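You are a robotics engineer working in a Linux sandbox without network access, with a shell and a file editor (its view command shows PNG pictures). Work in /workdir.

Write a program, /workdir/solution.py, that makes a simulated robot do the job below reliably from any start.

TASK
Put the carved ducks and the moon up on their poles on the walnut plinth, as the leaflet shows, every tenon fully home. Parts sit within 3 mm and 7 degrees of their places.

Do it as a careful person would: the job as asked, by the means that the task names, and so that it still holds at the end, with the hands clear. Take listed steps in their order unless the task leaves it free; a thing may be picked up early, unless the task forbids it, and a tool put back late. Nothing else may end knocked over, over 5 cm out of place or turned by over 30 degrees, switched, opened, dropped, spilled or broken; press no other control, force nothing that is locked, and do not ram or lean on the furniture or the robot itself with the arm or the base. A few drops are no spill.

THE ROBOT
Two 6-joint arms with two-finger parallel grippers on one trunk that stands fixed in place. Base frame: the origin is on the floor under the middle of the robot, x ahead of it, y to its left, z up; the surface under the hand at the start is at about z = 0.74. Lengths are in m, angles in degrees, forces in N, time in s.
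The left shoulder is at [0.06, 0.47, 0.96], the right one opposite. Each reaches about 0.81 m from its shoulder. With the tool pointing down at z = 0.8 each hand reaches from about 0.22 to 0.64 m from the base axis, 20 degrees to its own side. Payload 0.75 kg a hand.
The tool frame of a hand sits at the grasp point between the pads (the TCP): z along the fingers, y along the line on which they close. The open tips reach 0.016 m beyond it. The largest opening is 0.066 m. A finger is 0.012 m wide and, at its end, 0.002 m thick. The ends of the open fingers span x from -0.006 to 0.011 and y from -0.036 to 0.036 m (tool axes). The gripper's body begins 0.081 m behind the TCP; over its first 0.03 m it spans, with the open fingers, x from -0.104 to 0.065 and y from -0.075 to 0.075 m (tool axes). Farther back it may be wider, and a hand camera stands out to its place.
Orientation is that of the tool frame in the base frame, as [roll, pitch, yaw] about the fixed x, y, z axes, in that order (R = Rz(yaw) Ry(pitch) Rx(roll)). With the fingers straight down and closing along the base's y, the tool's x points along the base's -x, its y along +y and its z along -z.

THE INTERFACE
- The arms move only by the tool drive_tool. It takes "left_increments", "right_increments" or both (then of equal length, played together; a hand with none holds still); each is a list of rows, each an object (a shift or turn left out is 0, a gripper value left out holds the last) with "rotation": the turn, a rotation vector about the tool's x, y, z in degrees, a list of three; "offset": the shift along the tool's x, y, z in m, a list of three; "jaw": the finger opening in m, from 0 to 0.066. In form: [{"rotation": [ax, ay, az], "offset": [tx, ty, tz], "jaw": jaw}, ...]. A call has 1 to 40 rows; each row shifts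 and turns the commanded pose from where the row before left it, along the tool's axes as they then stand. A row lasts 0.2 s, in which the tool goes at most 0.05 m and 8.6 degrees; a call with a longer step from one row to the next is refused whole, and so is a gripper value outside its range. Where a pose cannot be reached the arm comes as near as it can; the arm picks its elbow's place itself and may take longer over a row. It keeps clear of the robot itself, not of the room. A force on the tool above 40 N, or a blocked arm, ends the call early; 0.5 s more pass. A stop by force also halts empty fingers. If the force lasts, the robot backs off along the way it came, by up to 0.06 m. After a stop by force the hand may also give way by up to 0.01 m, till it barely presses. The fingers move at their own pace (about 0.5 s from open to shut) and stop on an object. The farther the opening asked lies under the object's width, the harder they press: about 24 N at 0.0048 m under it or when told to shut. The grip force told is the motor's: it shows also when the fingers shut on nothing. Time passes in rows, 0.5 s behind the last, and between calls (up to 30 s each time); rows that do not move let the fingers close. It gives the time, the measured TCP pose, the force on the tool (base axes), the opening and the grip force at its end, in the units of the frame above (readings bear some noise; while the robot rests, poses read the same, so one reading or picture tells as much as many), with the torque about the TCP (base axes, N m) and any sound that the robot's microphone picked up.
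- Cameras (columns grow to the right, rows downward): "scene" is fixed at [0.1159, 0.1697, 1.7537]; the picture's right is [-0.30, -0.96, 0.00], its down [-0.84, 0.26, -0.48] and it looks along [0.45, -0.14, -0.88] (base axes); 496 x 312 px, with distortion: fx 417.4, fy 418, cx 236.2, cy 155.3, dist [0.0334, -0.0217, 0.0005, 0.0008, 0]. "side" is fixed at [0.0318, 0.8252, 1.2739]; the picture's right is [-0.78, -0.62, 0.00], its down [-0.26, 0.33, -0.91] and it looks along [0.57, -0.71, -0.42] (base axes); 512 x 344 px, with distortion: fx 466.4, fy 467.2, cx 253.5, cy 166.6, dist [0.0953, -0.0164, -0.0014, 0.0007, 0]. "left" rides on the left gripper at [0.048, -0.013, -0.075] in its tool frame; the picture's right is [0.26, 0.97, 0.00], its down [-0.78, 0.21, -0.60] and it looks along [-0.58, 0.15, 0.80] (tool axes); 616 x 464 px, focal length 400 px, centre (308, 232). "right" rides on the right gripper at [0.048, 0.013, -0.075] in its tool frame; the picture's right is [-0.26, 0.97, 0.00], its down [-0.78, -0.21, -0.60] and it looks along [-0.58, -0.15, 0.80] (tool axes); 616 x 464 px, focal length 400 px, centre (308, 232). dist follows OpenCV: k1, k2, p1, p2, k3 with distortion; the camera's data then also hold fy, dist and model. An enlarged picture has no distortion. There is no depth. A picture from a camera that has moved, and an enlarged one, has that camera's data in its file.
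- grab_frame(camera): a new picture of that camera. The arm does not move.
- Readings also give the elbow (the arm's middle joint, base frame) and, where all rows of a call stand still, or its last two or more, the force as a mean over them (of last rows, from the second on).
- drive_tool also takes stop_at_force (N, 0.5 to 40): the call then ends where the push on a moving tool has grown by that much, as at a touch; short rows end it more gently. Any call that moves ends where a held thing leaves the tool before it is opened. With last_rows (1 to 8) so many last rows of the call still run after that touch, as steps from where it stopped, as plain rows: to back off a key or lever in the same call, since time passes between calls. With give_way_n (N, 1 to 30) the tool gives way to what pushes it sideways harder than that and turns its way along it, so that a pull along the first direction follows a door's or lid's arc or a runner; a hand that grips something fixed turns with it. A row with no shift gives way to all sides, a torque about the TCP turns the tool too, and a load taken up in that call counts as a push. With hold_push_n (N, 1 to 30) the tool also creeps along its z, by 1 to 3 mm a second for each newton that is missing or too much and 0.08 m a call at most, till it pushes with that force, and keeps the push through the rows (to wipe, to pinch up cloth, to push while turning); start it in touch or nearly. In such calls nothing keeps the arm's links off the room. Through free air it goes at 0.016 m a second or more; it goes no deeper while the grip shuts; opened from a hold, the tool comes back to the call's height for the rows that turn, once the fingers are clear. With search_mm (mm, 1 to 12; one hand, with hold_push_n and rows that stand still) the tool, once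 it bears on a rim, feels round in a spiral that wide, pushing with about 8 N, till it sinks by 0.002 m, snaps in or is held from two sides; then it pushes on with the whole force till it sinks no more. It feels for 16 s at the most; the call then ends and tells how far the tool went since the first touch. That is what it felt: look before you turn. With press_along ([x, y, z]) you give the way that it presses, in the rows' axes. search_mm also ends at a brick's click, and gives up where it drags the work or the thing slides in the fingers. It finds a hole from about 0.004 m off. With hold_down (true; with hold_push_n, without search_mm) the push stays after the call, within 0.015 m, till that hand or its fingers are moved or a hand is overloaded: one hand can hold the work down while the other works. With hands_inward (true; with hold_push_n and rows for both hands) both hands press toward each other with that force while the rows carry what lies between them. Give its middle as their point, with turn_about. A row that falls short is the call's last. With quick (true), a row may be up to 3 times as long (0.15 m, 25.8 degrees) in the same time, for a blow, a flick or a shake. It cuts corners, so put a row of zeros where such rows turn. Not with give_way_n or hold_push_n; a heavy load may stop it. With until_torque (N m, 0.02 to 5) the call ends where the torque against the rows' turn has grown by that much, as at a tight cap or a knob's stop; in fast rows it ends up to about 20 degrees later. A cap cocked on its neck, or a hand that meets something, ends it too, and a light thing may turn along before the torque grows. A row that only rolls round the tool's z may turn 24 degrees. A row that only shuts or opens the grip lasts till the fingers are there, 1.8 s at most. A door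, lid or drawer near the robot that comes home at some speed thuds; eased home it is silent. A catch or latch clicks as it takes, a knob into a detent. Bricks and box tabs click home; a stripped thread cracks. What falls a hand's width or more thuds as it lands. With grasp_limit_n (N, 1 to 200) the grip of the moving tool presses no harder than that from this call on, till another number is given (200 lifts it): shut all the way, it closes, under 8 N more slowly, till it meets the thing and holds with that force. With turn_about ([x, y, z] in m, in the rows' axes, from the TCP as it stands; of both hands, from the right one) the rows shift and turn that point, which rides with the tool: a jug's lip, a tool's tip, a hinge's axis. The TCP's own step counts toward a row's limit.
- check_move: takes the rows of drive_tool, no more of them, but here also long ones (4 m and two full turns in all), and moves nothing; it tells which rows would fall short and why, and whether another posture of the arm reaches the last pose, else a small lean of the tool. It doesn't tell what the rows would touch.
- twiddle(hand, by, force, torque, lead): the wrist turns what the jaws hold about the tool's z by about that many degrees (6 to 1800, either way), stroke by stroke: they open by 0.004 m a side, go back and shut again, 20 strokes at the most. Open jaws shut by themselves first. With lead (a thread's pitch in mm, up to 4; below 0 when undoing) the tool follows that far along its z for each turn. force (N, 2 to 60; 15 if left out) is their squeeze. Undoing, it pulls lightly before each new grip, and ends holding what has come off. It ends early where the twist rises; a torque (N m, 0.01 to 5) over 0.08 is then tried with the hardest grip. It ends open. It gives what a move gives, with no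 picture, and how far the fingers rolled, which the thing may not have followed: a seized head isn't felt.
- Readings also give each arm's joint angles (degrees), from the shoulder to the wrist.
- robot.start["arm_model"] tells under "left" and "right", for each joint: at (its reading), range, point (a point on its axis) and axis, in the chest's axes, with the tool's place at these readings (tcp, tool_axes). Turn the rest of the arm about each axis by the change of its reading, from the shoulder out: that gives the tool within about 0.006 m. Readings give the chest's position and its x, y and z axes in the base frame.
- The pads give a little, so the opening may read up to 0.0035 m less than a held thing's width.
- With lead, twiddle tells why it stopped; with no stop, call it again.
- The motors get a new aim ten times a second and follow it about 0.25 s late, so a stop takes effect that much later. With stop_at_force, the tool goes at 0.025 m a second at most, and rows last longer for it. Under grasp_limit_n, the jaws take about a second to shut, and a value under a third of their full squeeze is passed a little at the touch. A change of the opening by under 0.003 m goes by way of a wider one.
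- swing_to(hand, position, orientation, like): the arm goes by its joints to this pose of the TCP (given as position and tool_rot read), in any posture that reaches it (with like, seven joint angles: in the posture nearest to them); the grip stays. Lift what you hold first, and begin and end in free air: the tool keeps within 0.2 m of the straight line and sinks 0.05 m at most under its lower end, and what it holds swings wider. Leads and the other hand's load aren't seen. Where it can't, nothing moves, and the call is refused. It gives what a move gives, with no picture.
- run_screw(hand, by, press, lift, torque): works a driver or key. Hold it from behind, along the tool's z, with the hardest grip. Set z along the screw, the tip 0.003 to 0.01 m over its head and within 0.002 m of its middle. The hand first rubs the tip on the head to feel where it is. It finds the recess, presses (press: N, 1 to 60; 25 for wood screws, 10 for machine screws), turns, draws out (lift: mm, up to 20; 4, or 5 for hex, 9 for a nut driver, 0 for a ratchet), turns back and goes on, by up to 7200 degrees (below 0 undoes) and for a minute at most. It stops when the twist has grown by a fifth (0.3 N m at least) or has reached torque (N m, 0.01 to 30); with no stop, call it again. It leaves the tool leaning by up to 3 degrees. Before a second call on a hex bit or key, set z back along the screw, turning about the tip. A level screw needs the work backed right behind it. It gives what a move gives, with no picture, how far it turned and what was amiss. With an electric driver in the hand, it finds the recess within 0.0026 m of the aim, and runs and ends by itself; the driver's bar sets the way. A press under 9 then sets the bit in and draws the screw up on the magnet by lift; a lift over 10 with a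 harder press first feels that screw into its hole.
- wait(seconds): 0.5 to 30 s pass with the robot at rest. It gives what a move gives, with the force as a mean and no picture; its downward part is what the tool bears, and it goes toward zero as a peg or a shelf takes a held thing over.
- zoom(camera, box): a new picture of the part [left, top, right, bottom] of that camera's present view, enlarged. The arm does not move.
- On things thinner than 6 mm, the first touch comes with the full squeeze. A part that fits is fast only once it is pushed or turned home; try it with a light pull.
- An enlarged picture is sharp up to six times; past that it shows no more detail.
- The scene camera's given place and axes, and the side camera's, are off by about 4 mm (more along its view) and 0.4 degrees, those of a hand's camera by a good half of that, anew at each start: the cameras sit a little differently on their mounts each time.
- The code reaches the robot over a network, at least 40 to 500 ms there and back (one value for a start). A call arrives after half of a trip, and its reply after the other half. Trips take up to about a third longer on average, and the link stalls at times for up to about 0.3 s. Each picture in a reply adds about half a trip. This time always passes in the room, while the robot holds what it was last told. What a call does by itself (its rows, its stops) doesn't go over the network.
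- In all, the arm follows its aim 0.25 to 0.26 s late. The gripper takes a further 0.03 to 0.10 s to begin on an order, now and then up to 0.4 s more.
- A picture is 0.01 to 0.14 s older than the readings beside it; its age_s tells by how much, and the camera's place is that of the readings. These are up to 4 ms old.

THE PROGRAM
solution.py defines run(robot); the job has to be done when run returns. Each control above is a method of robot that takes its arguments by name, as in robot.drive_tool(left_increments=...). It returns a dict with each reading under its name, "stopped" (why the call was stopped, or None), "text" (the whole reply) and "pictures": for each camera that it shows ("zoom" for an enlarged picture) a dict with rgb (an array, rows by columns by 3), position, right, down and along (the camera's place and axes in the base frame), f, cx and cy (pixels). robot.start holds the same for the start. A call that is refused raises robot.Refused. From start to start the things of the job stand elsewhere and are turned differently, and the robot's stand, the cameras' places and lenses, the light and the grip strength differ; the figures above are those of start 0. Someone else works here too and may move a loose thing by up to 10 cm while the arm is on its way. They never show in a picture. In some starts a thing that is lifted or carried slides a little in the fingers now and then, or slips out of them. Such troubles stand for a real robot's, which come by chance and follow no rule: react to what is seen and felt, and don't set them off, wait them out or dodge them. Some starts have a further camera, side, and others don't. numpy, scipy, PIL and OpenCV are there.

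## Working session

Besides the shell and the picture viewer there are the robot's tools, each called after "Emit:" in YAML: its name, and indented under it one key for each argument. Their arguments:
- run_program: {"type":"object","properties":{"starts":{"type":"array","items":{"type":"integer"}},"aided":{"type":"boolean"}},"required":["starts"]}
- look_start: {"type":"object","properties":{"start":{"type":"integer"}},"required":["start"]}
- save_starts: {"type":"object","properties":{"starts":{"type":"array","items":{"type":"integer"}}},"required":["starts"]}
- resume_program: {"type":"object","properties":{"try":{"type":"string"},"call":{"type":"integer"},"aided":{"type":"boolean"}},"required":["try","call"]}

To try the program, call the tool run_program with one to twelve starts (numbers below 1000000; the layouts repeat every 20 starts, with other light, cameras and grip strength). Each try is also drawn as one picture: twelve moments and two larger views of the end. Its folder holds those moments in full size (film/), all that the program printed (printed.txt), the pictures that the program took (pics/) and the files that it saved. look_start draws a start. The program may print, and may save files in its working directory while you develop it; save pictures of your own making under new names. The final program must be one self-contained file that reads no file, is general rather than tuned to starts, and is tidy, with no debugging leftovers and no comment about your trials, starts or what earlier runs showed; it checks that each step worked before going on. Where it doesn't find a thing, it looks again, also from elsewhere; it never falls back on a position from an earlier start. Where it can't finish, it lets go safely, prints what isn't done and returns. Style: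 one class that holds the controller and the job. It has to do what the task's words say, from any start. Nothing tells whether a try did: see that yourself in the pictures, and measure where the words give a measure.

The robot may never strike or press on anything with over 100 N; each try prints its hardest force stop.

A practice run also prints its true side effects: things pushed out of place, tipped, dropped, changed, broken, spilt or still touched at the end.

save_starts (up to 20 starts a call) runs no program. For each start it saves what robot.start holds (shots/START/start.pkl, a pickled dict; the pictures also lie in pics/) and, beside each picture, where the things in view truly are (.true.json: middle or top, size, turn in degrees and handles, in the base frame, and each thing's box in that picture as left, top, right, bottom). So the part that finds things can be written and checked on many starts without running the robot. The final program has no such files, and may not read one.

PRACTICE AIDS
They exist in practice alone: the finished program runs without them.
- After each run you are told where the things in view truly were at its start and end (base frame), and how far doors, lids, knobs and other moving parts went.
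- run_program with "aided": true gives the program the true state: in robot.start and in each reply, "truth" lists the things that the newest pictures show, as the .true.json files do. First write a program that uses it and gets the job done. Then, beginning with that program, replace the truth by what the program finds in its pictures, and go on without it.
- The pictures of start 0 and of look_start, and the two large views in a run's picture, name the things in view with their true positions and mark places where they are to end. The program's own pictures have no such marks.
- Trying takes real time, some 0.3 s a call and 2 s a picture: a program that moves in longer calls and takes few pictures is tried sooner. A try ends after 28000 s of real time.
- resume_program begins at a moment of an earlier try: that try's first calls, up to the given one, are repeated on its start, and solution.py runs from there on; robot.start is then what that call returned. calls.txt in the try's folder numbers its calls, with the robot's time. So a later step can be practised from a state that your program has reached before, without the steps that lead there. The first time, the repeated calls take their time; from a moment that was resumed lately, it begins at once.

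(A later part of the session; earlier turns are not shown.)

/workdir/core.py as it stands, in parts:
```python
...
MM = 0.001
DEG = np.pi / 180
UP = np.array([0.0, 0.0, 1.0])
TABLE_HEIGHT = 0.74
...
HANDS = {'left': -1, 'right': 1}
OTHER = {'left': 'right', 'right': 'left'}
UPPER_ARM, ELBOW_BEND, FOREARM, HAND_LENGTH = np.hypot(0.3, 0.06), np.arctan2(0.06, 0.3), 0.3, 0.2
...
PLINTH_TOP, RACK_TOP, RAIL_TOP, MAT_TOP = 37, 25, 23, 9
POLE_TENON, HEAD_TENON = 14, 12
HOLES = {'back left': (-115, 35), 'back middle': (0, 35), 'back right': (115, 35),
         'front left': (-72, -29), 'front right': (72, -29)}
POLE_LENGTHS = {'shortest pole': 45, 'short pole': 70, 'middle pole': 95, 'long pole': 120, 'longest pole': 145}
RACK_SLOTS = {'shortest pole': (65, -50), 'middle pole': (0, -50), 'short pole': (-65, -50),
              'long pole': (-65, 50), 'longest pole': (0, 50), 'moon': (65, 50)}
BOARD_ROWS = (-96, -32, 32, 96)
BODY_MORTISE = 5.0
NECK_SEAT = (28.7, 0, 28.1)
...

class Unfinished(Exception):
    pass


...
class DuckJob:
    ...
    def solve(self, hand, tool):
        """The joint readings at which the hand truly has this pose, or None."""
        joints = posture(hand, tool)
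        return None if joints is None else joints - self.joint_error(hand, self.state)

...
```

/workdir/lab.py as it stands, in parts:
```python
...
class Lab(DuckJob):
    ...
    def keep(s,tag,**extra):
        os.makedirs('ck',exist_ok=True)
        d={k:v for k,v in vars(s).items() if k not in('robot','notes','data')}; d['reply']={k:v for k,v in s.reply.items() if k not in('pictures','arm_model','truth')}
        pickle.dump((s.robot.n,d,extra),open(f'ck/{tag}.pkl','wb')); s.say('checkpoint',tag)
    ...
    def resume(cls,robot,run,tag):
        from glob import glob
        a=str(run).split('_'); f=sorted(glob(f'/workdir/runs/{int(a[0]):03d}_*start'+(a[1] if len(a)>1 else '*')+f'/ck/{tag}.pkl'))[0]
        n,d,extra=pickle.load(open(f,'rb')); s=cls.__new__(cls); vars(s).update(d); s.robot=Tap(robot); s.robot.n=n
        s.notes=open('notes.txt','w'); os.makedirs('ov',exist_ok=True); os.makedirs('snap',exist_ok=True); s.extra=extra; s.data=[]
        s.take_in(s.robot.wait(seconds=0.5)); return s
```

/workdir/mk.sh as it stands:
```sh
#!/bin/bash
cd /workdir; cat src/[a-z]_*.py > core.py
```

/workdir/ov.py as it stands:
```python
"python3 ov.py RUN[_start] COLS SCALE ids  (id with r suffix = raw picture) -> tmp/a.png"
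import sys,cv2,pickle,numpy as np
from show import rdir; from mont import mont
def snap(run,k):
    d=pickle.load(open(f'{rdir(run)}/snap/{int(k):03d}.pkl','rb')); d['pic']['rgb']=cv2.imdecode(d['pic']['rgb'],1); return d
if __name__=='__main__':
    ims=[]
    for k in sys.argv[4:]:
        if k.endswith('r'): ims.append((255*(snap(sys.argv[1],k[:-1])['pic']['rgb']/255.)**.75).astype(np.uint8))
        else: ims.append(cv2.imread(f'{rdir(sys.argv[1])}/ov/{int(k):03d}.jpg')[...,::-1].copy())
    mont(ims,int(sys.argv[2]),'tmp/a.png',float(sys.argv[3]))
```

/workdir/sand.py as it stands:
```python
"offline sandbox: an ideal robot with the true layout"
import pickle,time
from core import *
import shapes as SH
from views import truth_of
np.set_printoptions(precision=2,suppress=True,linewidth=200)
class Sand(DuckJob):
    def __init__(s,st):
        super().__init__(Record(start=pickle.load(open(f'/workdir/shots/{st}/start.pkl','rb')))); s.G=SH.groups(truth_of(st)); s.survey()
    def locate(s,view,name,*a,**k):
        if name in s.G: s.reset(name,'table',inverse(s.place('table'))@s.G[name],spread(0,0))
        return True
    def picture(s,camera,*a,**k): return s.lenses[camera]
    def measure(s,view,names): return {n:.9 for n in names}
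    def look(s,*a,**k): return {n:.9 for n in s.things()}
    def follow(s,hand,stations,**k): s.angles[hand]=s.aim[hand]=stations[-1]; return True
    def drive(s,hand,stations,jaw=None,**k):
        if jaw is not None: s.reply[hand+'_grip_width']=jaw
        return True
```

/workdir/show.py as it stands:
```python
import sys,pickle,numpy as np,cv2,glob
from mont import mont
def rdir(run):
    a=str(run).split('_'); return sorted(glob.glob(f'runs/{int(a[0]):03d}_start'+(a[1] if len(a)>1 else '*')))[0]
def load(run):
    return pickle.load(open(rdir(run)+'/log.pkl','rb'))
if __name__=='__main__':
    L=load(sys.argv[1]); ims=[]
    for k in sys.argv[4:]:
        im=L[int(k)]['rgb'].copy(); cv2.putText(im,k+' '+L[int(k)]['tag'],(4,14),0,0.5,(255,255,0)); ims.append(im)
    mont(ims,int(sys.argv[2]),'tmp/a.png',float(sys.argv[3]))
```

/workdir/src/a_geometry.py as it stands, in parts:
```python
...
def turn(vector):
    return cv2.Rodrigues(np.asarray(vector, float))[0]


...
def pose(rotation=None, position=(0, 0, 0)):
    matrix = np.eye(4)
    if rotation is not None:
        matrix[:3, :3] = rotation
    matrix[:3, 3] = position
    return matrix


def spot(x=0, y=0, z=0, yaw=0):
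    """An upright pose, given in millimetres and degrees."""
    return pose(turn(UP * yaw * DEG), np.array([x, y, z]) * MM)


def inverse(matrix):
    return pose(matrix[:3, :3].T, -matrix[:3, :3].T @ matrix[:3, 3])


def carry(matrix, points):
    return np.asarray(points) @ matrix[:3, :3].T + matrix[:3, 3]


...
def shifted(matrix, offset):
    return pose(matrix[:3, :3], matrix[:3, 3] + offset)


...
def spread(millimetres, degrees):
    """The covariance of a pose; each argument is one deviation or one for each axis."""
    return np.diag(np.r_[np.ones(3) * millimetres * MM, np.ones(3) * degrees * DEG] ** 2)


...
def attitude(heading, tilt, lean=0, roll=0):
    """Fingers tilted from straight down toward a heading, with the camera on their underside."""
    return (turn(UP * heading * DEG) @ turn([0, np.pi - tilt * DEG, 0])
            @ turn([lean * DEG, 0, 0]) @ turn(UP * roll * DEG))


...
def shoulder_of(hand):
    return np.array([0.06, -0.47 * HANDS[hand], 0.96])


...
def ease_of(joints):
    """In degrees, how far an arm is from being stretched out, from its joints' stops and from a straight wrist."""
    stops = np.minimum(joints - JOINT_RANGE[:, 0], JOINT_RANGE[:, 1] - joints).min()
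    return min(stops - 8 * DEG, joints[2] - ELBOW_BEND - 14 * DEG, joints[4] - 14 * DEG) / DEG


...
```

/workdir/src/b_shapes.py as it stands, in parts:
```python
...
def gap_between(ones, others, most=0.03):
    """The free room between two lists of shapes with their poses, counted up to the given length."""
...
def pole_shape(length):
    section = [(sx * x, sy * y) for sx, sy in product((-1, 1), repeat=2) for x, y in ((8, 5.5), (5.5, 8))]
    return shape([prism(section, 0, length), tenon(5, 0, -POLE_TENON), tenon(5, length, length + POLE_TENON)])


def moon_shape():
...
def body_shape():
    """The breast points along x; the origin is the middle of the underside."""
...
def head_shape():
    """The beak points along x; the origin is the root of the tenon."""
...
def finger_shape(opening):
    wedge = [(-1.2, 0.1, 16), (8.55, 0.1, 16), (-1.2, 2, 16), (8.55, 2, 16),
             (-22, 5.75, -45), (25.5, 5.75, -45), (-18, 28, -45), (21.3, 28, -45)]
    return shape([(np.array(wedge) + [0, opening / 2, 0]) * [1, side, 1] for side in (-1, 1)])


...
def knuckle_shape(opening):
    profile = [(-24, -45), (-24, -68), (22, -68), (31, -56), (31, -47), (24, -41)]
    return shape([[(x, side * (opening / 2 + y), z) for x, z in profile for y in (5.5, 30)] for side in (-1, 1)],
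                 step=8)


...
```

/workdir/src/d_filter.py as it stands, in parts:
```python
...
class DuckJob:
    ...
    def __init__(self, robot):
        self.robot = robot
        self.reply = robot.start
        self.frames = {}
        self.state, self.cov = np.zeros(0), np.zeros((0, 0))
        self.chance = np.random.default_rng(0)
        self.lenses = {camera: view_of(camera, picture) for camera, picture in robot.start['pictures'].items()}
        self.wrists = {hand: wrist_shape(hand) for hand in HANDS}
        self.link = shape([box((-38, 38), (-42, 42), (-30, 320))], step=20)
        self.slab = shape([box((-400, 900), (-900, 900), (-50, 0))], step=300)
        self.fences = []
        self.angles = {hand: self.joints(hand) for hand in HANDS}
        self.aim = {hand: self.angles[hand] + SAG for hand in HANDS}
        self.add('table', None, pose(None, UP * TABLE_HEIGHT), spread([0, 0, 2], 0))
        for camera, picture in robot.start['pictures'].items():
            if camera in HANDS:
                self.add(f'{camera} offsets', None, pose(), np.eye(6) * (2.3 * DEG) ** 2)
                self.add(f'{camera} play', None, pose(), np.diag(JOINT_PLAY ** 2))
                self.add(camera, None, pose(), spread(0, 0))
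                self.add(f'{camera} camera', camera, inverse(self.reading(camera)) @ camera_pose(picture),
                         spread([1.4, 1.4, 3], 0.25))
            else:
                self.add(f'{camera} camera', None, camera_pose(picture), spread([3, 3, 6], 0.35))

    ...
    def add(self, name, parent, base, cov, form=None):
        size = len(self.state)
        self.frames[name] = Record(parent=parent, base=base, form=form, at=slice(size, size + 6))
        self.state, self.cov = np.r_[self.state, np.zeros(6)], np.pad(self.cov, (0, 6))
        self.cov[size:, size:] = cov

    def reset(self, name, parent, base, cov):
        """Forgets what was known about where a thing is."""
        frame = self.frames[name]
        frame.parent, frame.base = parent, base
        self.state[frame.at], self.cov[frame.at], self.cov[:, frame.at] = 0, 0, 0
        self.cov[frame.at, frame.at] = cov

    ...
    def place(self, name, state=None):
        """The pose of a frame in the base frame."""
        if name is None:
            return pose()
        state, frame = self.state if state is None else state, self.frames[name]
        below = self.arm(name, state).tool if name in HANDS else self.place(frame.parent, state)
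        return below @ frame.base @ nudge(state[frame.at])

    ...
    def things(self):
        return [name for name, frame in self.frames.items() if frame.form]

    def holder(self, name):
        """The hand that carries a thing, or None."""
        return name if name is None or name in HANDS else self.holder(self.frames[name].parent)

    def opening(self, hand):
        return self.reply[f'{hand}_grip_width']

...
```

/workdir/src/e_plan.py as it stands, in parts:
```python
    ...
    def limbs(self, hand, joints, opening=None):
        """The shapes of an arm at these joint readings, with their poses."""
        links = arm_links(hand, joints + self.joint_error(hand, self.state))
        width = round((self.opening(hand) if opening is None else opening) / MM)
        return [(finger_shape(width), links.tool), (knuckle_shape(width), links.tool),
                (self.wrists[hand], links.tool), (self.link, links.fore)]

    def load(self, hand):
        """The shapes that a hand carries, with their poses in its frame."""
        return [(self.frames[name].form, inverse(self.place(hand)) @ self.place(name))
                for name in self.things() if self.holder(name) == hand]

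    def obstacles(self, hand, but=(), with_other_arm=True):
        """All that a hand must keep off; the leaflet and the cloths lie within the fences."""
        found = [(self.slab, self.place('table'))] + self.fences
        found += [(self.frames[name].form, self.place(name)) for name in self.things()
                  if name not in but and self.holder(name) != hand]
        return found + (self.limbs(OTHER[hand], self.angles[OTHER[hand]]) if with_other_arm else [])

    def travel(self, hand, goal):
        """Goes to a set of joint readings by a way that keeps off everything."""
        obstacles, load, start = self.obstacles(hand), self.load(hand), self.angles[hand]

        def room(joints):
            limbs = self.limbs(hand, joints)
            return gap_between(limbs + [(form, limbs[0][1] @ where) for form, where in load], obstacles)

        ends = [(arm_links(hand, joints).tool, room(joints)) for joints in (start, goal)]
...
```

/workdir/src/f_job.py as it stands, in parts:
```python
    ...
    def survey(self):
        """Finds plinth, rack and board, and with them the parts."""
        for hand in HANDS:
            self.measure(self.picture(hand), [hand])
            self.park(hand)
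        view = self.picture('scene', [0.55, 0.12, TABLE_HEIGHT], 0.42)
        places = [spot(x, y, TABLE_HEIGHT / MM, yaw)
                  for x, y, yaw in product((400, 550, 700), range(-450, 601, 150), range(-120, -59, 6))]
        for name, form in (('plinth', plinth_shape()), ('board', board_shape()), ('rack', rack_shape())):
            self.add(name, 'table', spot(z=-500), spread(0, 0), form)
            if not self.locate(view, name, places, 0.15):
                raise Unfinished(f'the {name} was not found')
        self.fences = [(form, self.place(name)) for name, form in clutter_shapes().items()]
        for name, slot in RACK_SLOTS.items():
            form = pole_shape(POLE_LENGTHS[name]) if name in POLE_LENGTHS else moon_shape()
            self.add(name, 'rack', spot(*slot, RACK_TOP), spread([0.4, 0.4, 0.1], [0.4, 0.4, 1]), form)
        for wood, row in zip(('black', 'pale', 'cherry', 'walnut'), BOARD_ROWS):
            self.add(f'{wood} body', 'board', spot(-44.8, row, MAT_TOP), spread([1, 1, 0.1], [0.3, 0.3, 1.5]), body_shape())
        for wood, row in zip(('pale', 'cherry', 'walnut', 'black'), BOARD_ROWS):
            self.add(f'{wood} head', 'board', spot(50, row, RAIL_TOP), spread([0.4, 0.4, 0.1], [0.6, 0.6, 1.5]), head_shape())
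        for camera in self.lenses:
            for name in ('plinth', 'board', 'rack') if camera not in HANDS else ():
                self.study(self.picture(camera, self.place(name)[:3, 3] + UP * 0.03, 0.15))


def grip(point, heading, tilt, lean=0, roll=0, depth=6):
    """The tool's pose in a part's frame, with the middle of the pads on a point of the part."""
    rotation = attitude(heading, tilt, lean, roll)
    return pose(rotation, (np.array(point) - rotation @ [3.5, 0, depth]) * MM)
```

```bash
cd /workdir && grep -n "pic\|hover\|arrive\|lift\|grip" runs/014_start0/notes.txt | sed -n 8,70p | cut -c1-170; grep -i "sound\|click\|heard\|thud" runs/014_start0/replies.txt | sort | uniq -c | head; ls runs/014_start0/ov | tail -1
```

```text
14:[27] pic 14 left f400 0.9s plinth:0.78 rack:0.84 shortest_pole:0.76 middle_pole:0.80 short_pole:0.88 longest_pole:0.75 moon:0.83
15:[29] arrive [ 0.85  1.   -0.86 -0.02  0.24  1.04]
16:[33] pic 15 left f400 0.3s plinth:0.83 rack:0.83 shortest_pole:0.78 middle_pole:0.85 longest_pole:0.74 moon:0.81
18:[40] pic 16 left f400 0.5s plinth:0.89 rack:0.85 shortest_pole:0.84 middle_pole:0.87 longest_pole:0.75 moon:0.83
19:[40] pic 17 side f2350 0.2s rack:0.79 middle_pole:0.80 moon:0.76
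22:[47] pic 18 left f400 1.8s plinth:0.89 rack:0.84 shortest_pole:0.84 middle_pole:0.88
25:[48] lift 4 [ 64.7  -50.62  29.96  -0.66   0.06   1.8 ] (array([ 4.5, -2.3, -6.4]), array([-0.02, -0.1 ,  0.07]), 15.100000000000001, 23.6)
26:[49] lift 9 [ 64.44 -49.89  34.18  -0.52   0.09   1.72] (array([ 1. , -2.3, -5. ]), array([ 0.07, -0.01,  0.05]), 15.100000000000001, 23.4)
27:[50] lift 16 [ 65.55 -50.88  41.51  -0.81  -0.02   1.78] (array([-0.9, -0.1, -5.2]), array([ 0.02, -0.08,  0.06]), 15.100000000000001, 23.7)
28:[51] lift 30 [ 64.45 -49.05  58.75  -0.27  -0.27   2.  ] (array([ 2.1, -0.5, -6.6]), array([-0.01, -0.07,  0.05]), 15.100000000000001, 24.2)
29:[55] pic 19 left f400 1.6s plinth:0.82 rack:0.81 middle_pole:0.83 long_pole:0.89 longest_pole:0.80 moon:0.89 shortest_pole:0.84
30:[55] pic 20 side f2754 0.4s plinth:0.66 rack:0.71 middle_pole:0.77 moon:0.83
31:[55] pic 21 scene f2508 0.2s plinth:0.82 rack:0.88 middle_pole:0.79 moon:0.91
32:[55] grip [-0.31 -0.17 -1.15  0.89 -1.15  0.98] [0.35 0.16 0.58 0.48 0.66 0.44]
33:[57] arrive [ 4.99 -1.6  -0.24 -0.14  0.2   0.52]
34:[62] pic 22 right f400 0.9s plinth:0.85 rack:0.84 long_pole:0.79 longest_pole:0.80 moon:0.77 shortest_pole:0.80
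35:[65] pic 23 left f400 1.0s plinth:0.87 rack:0.78 longest_pole:0.85 moon:0.87 shortest_pole:0.85
36:[65] pic 24 right f889 0.7s plinth:0.72 rack:0.82 long_pole:0.67 longest_pole:0.78 moon:0.81 shortest_pole:0.76
37:[75] pic 25 right f1418 2.0s plinth:0.71 rack:0.74 longest_pole:0.89 moon:0.85 shortest_pole:0.82
38:[75] pic 26 left f400 1.5s plinth:0.80 rack:0.77 longest_pole:0.86 moon:0.84 shortest_pole:0.83
39:[75] pic 27 side f2815 0.4s plinth:0.75 shortest_pole:0.73
40:[75] pic 28 scene f2508 0.2s plinth:0.80
41:[75] hover [ 0.08  0.04 18.35 -0.14 -0.05 -0.14] [0.16 0.13 0.14 0.18 0.11 0.3 ]
42:[82] pic 29 right f1417 1.2s plinth:0.71 rack:0.68 longest_pole:0.88 moon:0.86 shortest_pole:0.82
43:[82] pic 30 left f400 0.9s plinth:0.71 rack:0.77 longest_pole:0.87 moon:0.84 shortest_pole:0.84
44:[82] pic 31 side f2815 0.3s plinth:0.78 shortest_pole:0.76
45:[82] pic 32 scene f2508 0.1s plinth:0.81
46:[82] hover [ 0.18 -0.15 16.65  0.19  0.28 -0.3 ] [0.15 0.12 0.13 0.15 0.1  0.25]
47:[86] hover [ 0.33 -0.65 14.79 -0.03  0.14 -0.02] (array([1. , 0.7, 2.6]), array([-0.04,  0.07, -0.03]), 15.0, 24.4)
48:[86] checkpoint hover
55:[96] pic 33 right f1417 1.2s plinth:0.76 rack:0.67 longest_pole:0.90 moon:0.86 shortest_pole:0.84
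56:[96] pic 34 left f400 1.4s plinth:0.69 rack:0.78 moon:0.82 shortest_pole:0.84
57:[96] pic 35 side f2815 0.4s plinth:0.84 shortest_pole:0.79
65:[106] pic 36 right f1417 1.5s plinth:0.75 rack:0.64 longest_pole:0.90 moon:0.86 shortest_pole:0.37
66:[106] pic 37 left f400 1.6s plinth:0.82 rack:0.79 moon:0.81 shortest_pole:0.78
67:[106] pic 38 side f2815 0.5s plinth:0.84 shortest_pole:0.43
74:[113] pic 39 right f1417 0.8s plinth:0.60 rack:0.69 longest_pole:0.87 moon:0.86 shortest_pole:0.78
75:[113] pic 40 side f2815 0.3s plinth:0.61 shortest_pole:0.78
77:[119] pic 41 right f1417 1.4s plinth:0.57 rack:0.79 shortest_pole:0.53 middle_pole:0.87 longest_pole:0.90 moon:0.86
78:[119] pic 42 side f2815 0.2s plinth:0.67 shortest_pole:0.47
042.jpg
```

```bash
cd /workdir && python3 ov.py 14 4 0.72 29 31 33 35 36 39 41 42
```

```text
(no output)
```

View /workdir/tmp/a.png

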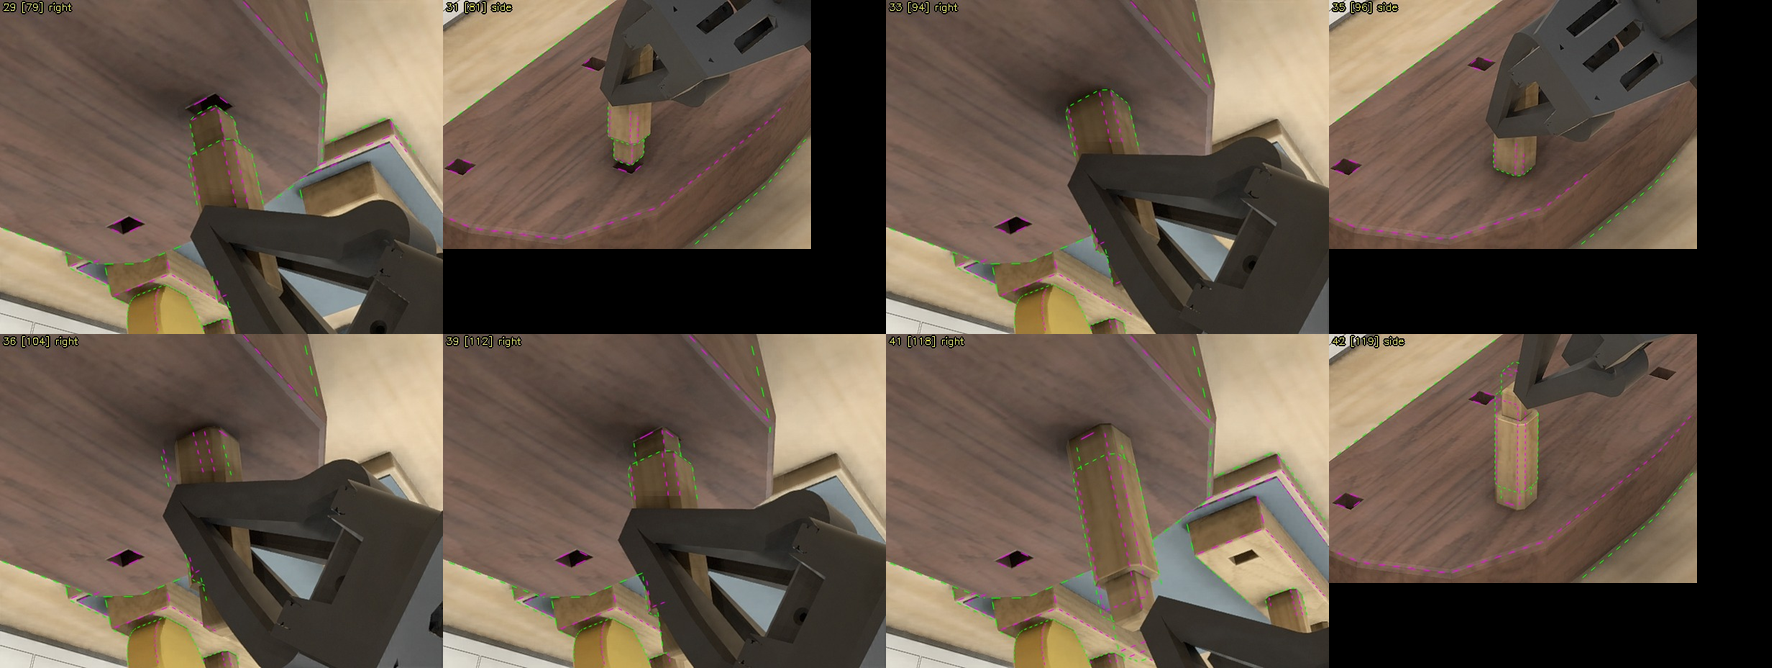

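```bash
cd /workdir
cat > src/b_tkinds.py <<'E'
# ---------------------------------------------------------------- the kinds of parts, and how to hold them

TILTS = range(-180, 180, 15)
SPARE = 0.012
BACK_OFF = 0.035
LIFT = 0.032


def grip(point, rotation, width, cost, depth=6):
    """The tool's pose in a part's frame, with the middle of the pads on a point of the part."""
    return Record(pose=pose(rotation, (np.array(point) - rotation @ [3.5, 0, depth]) * MM), width=width * MM,
                  cost=cost, fits=None)


def backed(tool, distance=BACK_OFF):
    return shifted(tool, -tool[:3, 2] * distance)


def about_x(degrees):
    return turn([degrees * DEG, 0, 0])


def pole_kind(length):
    grips = [grip((0, 0, z), attitude(heading, tilt), *((19, 0.6) if heading % 90 else (16, 0)))
             for z, heading, tilt in product(np.linspace(10, length - 10, length // 18 + 1), range(0, 360, 45), TILTS)]
    twins = [spot(yaw=yaw) @ flip for yaw in range(0, 360, 90)
             for flip in (pose(), pose(about_x(180), UP * length * MM))]
    return Record(form=pole_shape(length), grips=grips, twins=twins, joint=POLE_TENON * MM, stands=False)


def moon_kind():
    grips = [grip((0, 0, 23), attitude(heading, tilt), 17.6, 0.03 * depth, depth)
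             for heading, tilt, depth in product((0, 180), TILTS, (8, 16))]
    return Record(form=moon_shape(), grips=grips, twins=[pose(), spot(yaw=180)], joint=POLE_TENON * MM, stands=True)


def body_kind():
    grips = [grip((x, 0, z), about_x(lean) @ attitude(heading, tilt), 31,
                  abs(x - 10) / 25 + (lean / 14) ** 2 + abs(z - 14) / 8, 8)
             for x, z, lean, heading, tilt in product((2, 10, 18), (14, 17), (-20, -10, 0, 10, 20), (0, 180), TILTS)]
    grips += [grip((x, 0, 14), about_x(90) @ attitude(heading, tilt), 29, 1, 8)
              for x, heading, tilt in product((2, 14), (0, 180), TILTS)]
    return Record(form=body_shape(), grips=grips, twins=[pose()], joint=POLE_TENON * MM, stands=True)


def head_kind():
    grips = [grip((x, 0, z), attitude(heading, tilt), 13, 0, 8)
             for (x, z), heading, tilt in product(((-2.4, 12), (-3, 18), (-3, 24)), np.arange(22.5, 360, 45), TILTS)]
    grips += [grip((-1, 0, 39.5), about_x(lean) @ attitude(heading, tilt), 15, 0.5, 9)
              for lean, heading, tilt in product((-13, 0, 13), (0, 180), TILTS)]
    return Record(form=head_shape(), grips=grips, twins=[pose()], joint=HEAD_TENON * MM, stands=False)


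def on_plinth(hole):
    return 'plinth', spot(*HOLES[hole], PLINTH_TOP)


def on_pole(pole, yaw, mortise=BODY_MORTISE):
    return pole, spot(z=POLE_LENGTHS[pole], yaw=yaw) @ spot(-mortise)


WOODS = ('black', 'walnut', 'cherry', 'pale')
LEAFLET = [
    {'middle pole': on_plinth('back right'), 'longest pole': on_plinth('back middle'),
     'long pole': on_plinth('back left')},
    {'pale body': on_pole('middle pole', 180), 'moon': on_pole('longest pole', 0, 0),
     'walnut body': on_pole('long pole', 0)},
    {'short pole': on_plinth('front right'), 'shortest pole': on_plinth('front left')},
    {'black body': on_pole('short pole', 180), 'cherry body': on_pole('shortest pole', 0)},
    {f'{wood} head': (f'{wood} body', spot(*NECK_SEAT)) for wood in reversed(WOODS)}]
SEATS = {name: seat for step in LEAFLET for name, seat in step.items()}


E
cat > src/e_route.py <<'E'
    # ------------------------------------------------------------ choosing grips

    def fits(self, name, hold):
        """Whether the fingers can come to a grip and shut there without the part being in their way."""
        if hold.fits is None:
            part, width = [(self.kinds[name].form, pose())], round(hold.width / MM)
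            opened = [(finger_shape(width + SPARE / MM), backed(hold.pose, back)) for back in (0, 0.015, 0.03)]
            palm = [(knuckle_shape(width), hold.pose), (self.wrists['left'], hold.pose)]
            hold.fits = (gap_between([(finger_shape(width), hold.pose)], part, MM) > -1.5 * MM
                         and gap_between(opened, part, 3 * MM) > 2.5 * MM and gap_between(palm, part, 0.01) > 5 * MM)
        return hold.fits

    def strain(self, hand, tool, lift=LIFT):
        """The cost of reaching a pose, of backing off from it and of lifting from it."""
        ease = np.inf
        for station in (tool, backed(tool), shifted(tool, UP * lift)):
            joints = self.solve(hand, station)
            ease = -1 if joints is None else min(ease, ease_of(joints))
            if ease < 0:
                return np.inf
        return 3 * np.exp(-ease / 7)

    def crowding(self, hand, tool, width, obstacles, lift=LIFT):
        """The cost of what stands near the open hand at a pose, backed off and lifted."""
        room = 0.024
        for station in (tool, backed(tool), shifted(tool, UP * lift)):
            fingers, *rest = self.limbs(hand, self.solve(hand, station), width + SPARE)
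            room = min(2 * gap_between([fingers], obstacles, room / 2), gap_between(rest, obstacles, room))
            if room < 2.5 * MM:
                return np.inf
        return 4 * np.exp(-room / (6 * MM))

    def choices(self, name, places, holds, obstacles, most=60):
        """The best ways to hold a part at any of some places, of the given hands and grips."""
        reachable = []
        for where, (hand, hold) in product(places, holds):
            tool = where @ hold.pose
            if tool[2, 2] < 0.3 and np.linalg.norm(backed(tool, HAND_LENGTH)[:3, 3] - shoulder_of(hand)) < 0.62:
                cost = hold.cost + self.strain(hand, tool) + np.linalg.norm(tool[:3, 3] - where[:3, 3]) / 0.2
                reachable += [Record(cost=cost, hand=hand, hold=hold, where=where)] if cost < np.inf else []
        found = []
        for way in sorted(reachable, key=lambda way: way.cost):
            if len(found) >= most and way.cost > found[most - 1].cost:
                break
            if self.fits(name, way.hold):
                way.cost += self.crowding(way.hand, way.where @ way.hold.pose, way.hold.width, obstacles)
                found = sorted(found + [way], key=lambda way: way.cost) if way.cost < np.inf else found
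        return found[:most]

    def meeting(self, giver, taker, obstacles):
        """The cost and the part's pose for passing it from hand to hand."""
        def gripper(way, spare, back):
            tool, width = backed(way.hold.pose, back), round((way.hold.width + spare) / MM)
            return [(finger_shape(width), tool), (knuckle_shape(width), tool), (self.wrists[way.hand], tool)]

        room = 0.012 * (giver.hand != taker.hand)
        for one, other, back in ((giver, taker, 0), (taker, giver, 0), (giver, taker, 0.02), (taker, giver, 0.02)):
            room = gap_between(gripper(one, 0, 0), gripper(other, SPARE, back), room)
            if room < 2.5 * MM:
                return np.inf, None
        left, right = (way.hold.pose[:3, 2] for way in sorted((giver, taker), key=lambda way: way.hand))
        level = Rotation.align_vectors([[0, 1, 0]], [right - left])[0].as_matrix()
        places = [pose(turn(UP * yaw * DEG) @ turn([0, pitch * DEG, 0]) @ level, [x, 0, TABLE_HEIGHT + 0.15])
                  for x, yaw, pitch in product((0.3, 0.36), (-20, 0, 20), range(0, 360, 30))]
        cost, where = self.shared(giver, taker, places, obstacles, 0)
        return cost + 4 * np.exp(-room / (3 * MM)), where

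    def shared(self, giver, taker, places, obstacles, lift):
        """Of some places for a part, the one where two grips do best, with its cost."""
        best, ways = (np.inf, None), (giver, taker)
        costs = [sum(self.strain(way.hand, where @ way.hold.pose, lift) for way in ways) for where in places]
        for index in np.argsort(costs)[:12]:
            if costs[index] < best[0] - 0.2:
                cost = costs[index] + sum(self.crowding(way.hand, places[index] @ way.hold.pose, way.hold.width,
                                                        obstacles, lift) for way in ways)
                best = min(best, (cost, places[index]), key=lambda option: option[0])
        return best

    def transfer(self, name, giver, taker, obstacles):
        """The better way from one grip to another: by standing the part on the table, or from hand to hand."""
        if self.kinds[name].stands and max(way.hold.pose[2, 2] for way in (giver, taker)) < -0.4:
            places = [self.place('table') @ spot(x, y, 0, yaw)
                      for x, y, yaw in product((330, 390), (-40, 40), range(0, 360, 20))]
            cost, where = self.shared(giver, taker, places, obstacles, LIFT)
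            if where is not None:
                return Record(cost=cost + 1, where=where, taker=None)
        cost, where = self.meeting(giver, taker, obstacles)
        return Record(cost=cost + 2, where=where, taker=taker)

    def route(self, name):
        """How to hold a part first, and the change of grip, if any, that then leads toward its seat."""
        kind, holder, (support, seat) = self.kinds[name], self.holder(name), SEATS[name]
        obstacles, holds = self.obstacles(but=name), list(product(HANDS, kind.grips))
        seats = [self.place(support) @ seat @ twin for twin in kind.twins]
        if holder:
            now = Record(pose=inverse(self.place(name)) @ self.place(holder), width=self.opening(holder) + MM,
                         cost=0, fits=True)
            starts = [Record(cost=0, hand=holder, hold=now)]
        else:
            starts = self.choices(name, [self.place(name)], holds, obstacles, 150)
        best = Record(cost=np.inf)
        for start in starts:
            for end in self.choices(name, seats, [(start.hand, start.hold)], obstacles, 1):
                if start.cost + end.cost < best.cost:
                    best = Record(cost=start.cost + end.cost, start=start, end=end, change=None)
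            if start.cost > best.cost:
                break
        if best.cost < 6:
            return best
        ends = self.choices(name, seats[:1], holds, obstacles)
        for start, end in sorted(product(starts[:60], ends), key=lambda pair: pair[0].cost + pair[1].cost)[:800]:
            if start.cost + end.cost + 2.5 < best.cost:
                change = self.transfer(name, start, end, obstacles)
                if start.cost + change.cost + end.cost < best.cost:
                    best = Record(cost=start.cost + change.cost + end.cost, start=start, end=end, change=change)
        if best.cost == np.inf:
            raise Setback(f'no grip was found for the {name}')
        return best

E
python3 - <<'E'
s=open('src/e_plan.py').read()
old=s[s.index('    def obstacles'):s.index('    def travel')]
new='''    def obstacles(self, hand=None, but=None):
        """All that stands in the room; for a given hand also the other arm with its load."""
        found = [(self.slab, self.place('table'))] + self.fences
        found += [(self.frames[name].form, self.place(name)) for name in self.things()
                  if name != but and self.holder(name) in (None, OTHER.get(hand))]
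        return found + (self.limbs(OTHER[hand], self.angles[OTHER[hand]]) if hand else [])

'''
s=s.replace(old,new); open('src/e_plan.py','w').write(s)
s=open('src/f_job.py').read()
s=s[:s.index('\n\ndef grip')]
a=s.index("        for name, slot in RACK_SLOTS"); b=s.index("        for camera in self.lenses")
s=s[:a]+'''        for name, slot in RACK_SLOTS.items():
            self.add(name, 'rack', spot(*slot, RACK_TOP), spread([0.4, 0.4, 0.1], [0.4, 0.4, 1]), self.kinds[name].form)
        for wood, row in zip(('black', 'pale', 'cherry', 'walnut'), BOARD_ROWS):
            self.add(f'{wood} body', 'board', spot(-44.8, row, MAT_TOP), spread([1, 1, 0.1], [0.3, 0.3, 1.5]), self.kinds[f'{wood} body'].form)
        for wood, row in zip(('pale', 'cherry', 'walnut', 'black'), BOARD_ROWS):
            self.add(f'{wood} head', 'board', spot(50, row, RAIL_TOP), spread([0.4, 0.4, 0.1], [0.6, 0.6, 1.5]), self.kinds[f'{wood} head'].form)
'''+s[b:]
open('src/f_job.py','w').write(s)
s=open('src/d_filter.py').read()
s=s.replace("        self.fences = []\n","""        self.fences = []
        self.kinds = {name: pole_kind(length) for name, length in POLE_LENGTHS.items()} | {'moon': moon_kind()}
        for piece, kind in (('body', body_kind()), ('head', head_kind())):
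            self.kinds |= {f'{wood} {piece}': kind for wood in WOODS}
""")
open('src/d_filter.py','w').write(s)
import glob
for f in glob.glob('src/*.py'):
    s=open(f).read()
    if 'class Unfinished' in s: s=s.replace("class Unfinished(Exception):\n    pass","class Setback(Exception):\n    \"\"\"A step did not work.\"\"\"")
    open(f,'w').write(s.replace('Unfinished','Setback'))
E
./mk.sh; cat > t3.py <<'E'
import sys,time
from sand import *
def desc(j,n,w,where):
    T=where@w.hold.pose; z=T[:3,2]; q=j.solve(w.hand,T); y=w.hold.pose[:3,1]; p=carry(w.hold.pose,np.array([3.5,0,7])*MM)/MM
    return f"{w.hand[0]} c{w.cost:.1f} hd{np.arctan2(z[1],z[0])/DEG:4.0f} t{np.arccos(-z[2])/DEG:3.0f} cam{'U' if T[2,0]>0 else 'D'} y{np.round(y,1)} p{np.round(p)[[0,2]]} e{ease_of(q):.0f}"
def go(st,verbose=True):
    j=Sand(st); out=[]
    for step in LEAFLET:
        for n,(sup,seat) in step.items():
            t=time.time()
            try:
                r=j.route(n); out.append(r.cost)
                if verbose: print(f'{n:14s}{time.time()-t:4.1f}s {r.cost:4.1f} |',desc(j,n,r.start,j.place(n)),'|',('-' if not r.change else f"{'air' if r.change.taker else 'tab'}{r.change.cost:.1f}"),'|',desc(j,n,r.end,r.end.where))
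            except Setback as e:
                out.append(99)
                if verbose: print(n,e,len(j.choices(n,[j.place(n)],list(product(HANDS,j.kinds[n].grips)),j.obstacles(but=n))))
            j.reset(n,sup,seat,spread(0,0))
    return out
if __name__=='__main__':
    for st in sys.argv[1:]: print(st,np.round(go(int(st),len(sys.argv)==2),1),flush=True)
E
time python3 t3.py 0
```

```text
middle pole    3.3s  2.9 | l c1.2 hd  45 t 45 camD y[-0.7 -0.7  0. ] p[-0. 84.] e34 | - | l c1.8 hd -40 t 45 camD y[-0.7 -0.7  0. ] p[-0. 84.] e11
longest pole   2.4s  1.8 | l c0.9 hd   0 t 30 camD y[-1.  0.  0.] p[  0. 103.] e17 | - | l c0.9 hd   5 t 30 camD y[-1.  0.  0.] p[  0. 103.] e17
long pole      2.1s  1.2 | l c0.6 hd   0 t 15 camD y[-1.  0.  0.] p[ 0. 76.] e25 | - | l c0.6 hd   5 t 15 camD y[-1.  0.  0.] p[ 0. 76.] e23
pale body no grip was found for the pale body 54
moon           0.2s  2.7 | l c2.0 hd -90 t 45 camD y[0. 1. 0.] p[-1. 24.] e5 | - | l c0.8 hd -85 t 45 camD y[0. 1. 0.] p[-1. 24.] e19
walnut body no grip was found for the walnut body 0
short pole     2.6s  1.4 | l c0.5 hd -90 t 45 camD y[0. 1. 0.] p[ 1. 59.] e23 | - | l c0.9 hd   5 t 45 camD y[0. 1. 0.] p[ 1. 59.] e13
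shortest pole  1.9s  0.8 | l c0.3 hd -90 t 30 camD y[0. 1. 0.] p[ 1. 34.] e27 | - | l c0.4 hd   5 t 30 camD y[0. 1. 0.] p[ 1. 34.] e21
black body    50.6s  8.0 | r c1.1 hd -90 t  0 camD y[0. 1. 0.] p[10. 18.] e14 | tab2.9 | l c4.0 hd -52 t 18 camU y[ 0.   1.  -0.2] p[ 2. 18.] e13
cherry body no grip was found for the cherry body 11
pale head      2.7s  5.2 | r c0.9 hd  -0 t 13 camD y[0.  1.  0.2] p[-1. 41.] e28 | air2.8 | l c1.5 hd -18 t 75 camU y[-0.9  0.4  0. ] p[-2. 12.] e17
cherry head    4.1s  5.9 | r c1.6 hd 130 t 20 camD y[-0.  -1.   0.2] p[-0. 41.] e11 | air3.0 | l c1.2 hd  27 t 90 camD y[-0.9 -0.4  0. ] p[-3. 18.] e9
walnut head    2.3s  6.9 | r c2.1 hd  90 t 15 camD y[-0. -1.  0.] p[-0. 41.] e7 | air3.4 | l c1.4 hd  28 t 75 camU y[0.9 0.4 0. ] p[-2. 12.] e24
black head     1.1s  7.7 | r c3.7 hd  50 t 20 camD y[-0.  -1.  -0.2] p[-0. 41.] e1 | air3.3 | l c0.8 hd -18 t 90 camU y[-0.9  0.4  0. ] p[-3. 18.] e18
0 [ 2.9  1.8  1.2 99.   2.7 99.   1.4  0.8  8.  99.   5.2  5.9  6.9  7.7]
real	2m16.637s
user	2m13.045s
sys	0m1.265s
```

```bash
cd /workdir && cat > t4.py <<'E'
import sys
from t3 import *
def why(j,n,w,where):
    names=['table','fB','fR','fP']+[m for m in j.things() if m!=n]; ob=j.obstacles(but=n); T=where@w.hold.pose; res=[]
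    for sn,st in(('at',T),('back',backed(T)),('up',shifted(T,UP*LIFT))):
        for ln,l in zip(('fing','knu','wrist','link'),j.limbs(w.hand,j.solve(w.hand,st),w.hold.width+SPARE)):
            for nm,o in zip(names,ob): res.append((gap_between([l],[o])*1000,sn,ln,nm))
    res.sort(); seen=set(); out=[]
    for g,sn,ln,nm in res:
        if (ln,nm) not in seen and g<8: seen.add((ln,nm)); out.append(f'{ln}/{nm}/{sn}:{g:.0f}')
    return min(r[0] for r in res),' '.join(out[:3])
def table(j,n,where,top=7):
    L=[]
    for hand,hold in product(HANDS,j.kinds[n].grips):
        T=where@hold.pose
        if T[2,2]<.3 and j.strain(hand,T)<np.inf and j.fits(n,hold):
            w=Record(hand=hand,hold=hold,cost=hold.cost+j.strain(hand,T)); l=j.limbs(hand,j.solve(hand,T),hold.width+SPARE); L.append((min(gap_between(l,j.obstacles(but=n)),.004)*1000-w.cost,w))
    print(n,len(L))
    for g,w in sorted(L,key=lambda e:-e[0])[:top]: print('  ',desc(j,n,w,where),why(j,n,w,where)[1])
if __name__=='__main__':
  j=Sand(int(sys.argv[1]))
  for step in LEAFLET:
    for n,(sup,seat) in step.items():
        if 'body' in n:
            if 'black' not in n: table(j,n,j.place(n),4)
            table(j,n,j.place(sup)@seat,5)
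        j.reset(n,sup,seat,spread(0,0))
E
time python3 t4.py 0
```

```text
pale body 231
   r c0.9 hd  90 t 15 camU y[0. 1. 0.] p[10. 15.] e9 fing/board/at:6
   r c0.9 hd  90 t 15 camD y[-0. -1.  0.] p[10. 15.] e8 fing/board/at:6 wrist/cherry head/at:6
   r c1.1 hd  90 t 15 camU y[0. 1. 0.] p[18. 15.] e10 fing/board/at:6
   r c0.9 hd  90 t 30 camU y[0. 1. 0.] p[10. 18.] e12 wrist/fB/back:-1 wrist/cherry head/at:4
pale body 109
   l c3.2 hd -54 t 36 camU y[ 0.   0.9 -0.3] p[19. 15.] e9 wrist/longest pole/at:6
   l c3.3 hd -54 t 36 camD y[-0.  -0.9  0.3] p[18. 15.] e8 wrist/longest pole/at:4
   l c3.3 hd -54 t 36 camD y[-0.  -0.9  0.3] p[10. 15.] e6 wrist/longest pole/at:7 fing/middle pole/at:7
   l c5.2 hd -54 t 36 camD y[-0.  -0.9  0.3] p[ 2. 15.] e3 fing/middle pole/at:7
   l c3.1 hd -54 t 36 camU y[ 0.   0.9 -0.3] p[10. 15.] e7 wrist/longest pole/at:2 fing/middle pole/at:7
walnut body 0
walnut body 402
   l c0.1 hd -85 t 45 camD y[0. 1. 0.] p[ 9. 15.] e26 
   l c0.1 hd -85 t 45 camU y[-0. -1.  0.] p[ 9. 15.] e26 
   l c0.1 hd -85 t 30 camU y[-0. -1.  0.] p[10. 15.] e25 
   l c0.1 hd -85 t 30 camD y[0. 1. 0.] p[10. 15.] e25 
   l c0.1 hd -85 t 60 camD y[0. 1. 0.] p[ 9. 15.] e24 
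black body 339
   l c1.7 hd -52 t 18 camU y[ 0.   1.  -0.2] p[ 2. 18.] e13 wrist/moon/at:4
   l c2.2 hd -33 t 25 camU y[ 0.   0.9 -0.3] p[10. 15.] e19 wrist/moon/at:7 fing/short pole/at:7
   l c2.3 hd -33 t 25 camD y[-0.  -0.9  0.3] p[10. 15.] e19 fing/short pole/at:7 wrist/moon/at:7
   l c2.5 hd -33 t 25 camU y[ 0.   0.9 -0.3] p[18. 15.] e21 wrist/moon/at:6
   l c2.5 hd -33 t 25 camD y[-0.  -0.9  0.3] p[18. 15.] e20 wrist/moon/at:6
cherry body 66
   r c3.0 hd  57 t 18 camU y[0.  1.  0.2] p[10. 18.] e2 fing/board/at:5
   r c3.0 hd  57 t 18 camU y[0.  1.  0.2] p[18. 18.] e4 fing/board/at:5
   r c3.2 hd  57 t 18 camD y[-0.  -1.  -0.2] p[18. 18.] e3 fing/board/at:5
   r c3.2 hd  57 t 18 camD y[-0.  -1.  -0.2] p[10. 18.] e2 fing/board/at:5 wrist/pale body/at:6
cherry body 403
   l c0.3 hd -85 t 75 camD y[0. 1. 0.] p[ 9. 14.] e17 wrist/walnut body/up:-6 knu/walnut body/up:-3 fing/walnut body/up:-0
   l c0.6 hd -85 t 75 camD y[0. 1. 0.] p[ 1. 14.] e17 knu/walnut body/up:-3 wrist/walnut body/up:-2 fing/walnut body/up:-0
   l c0.6 hd -85 t 75 camD y[0. 1. 0.] p[ 9. 17.] e17 wrist/walnut body/up:-9 knu/walnut body/up:-3 fing/walnut body/up:-1
   l c0.9 hd -85 t 75 camD y[0. 1. 0.] p[ 1. 17.] e17 wrist/walnut body/up:-3 knu/walnut body/up:-3 fing/walnut body/up:-1
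   l c1.2 hd -85 t 90 camD y[0. 1. 0.] p[ 1. 14.] e9 knu/walnut body/up:2 knu/long pole/up:5 wrist/rack/back:6
real	0m17.199s
user	0m16.723s
sys	0m0.291s
```

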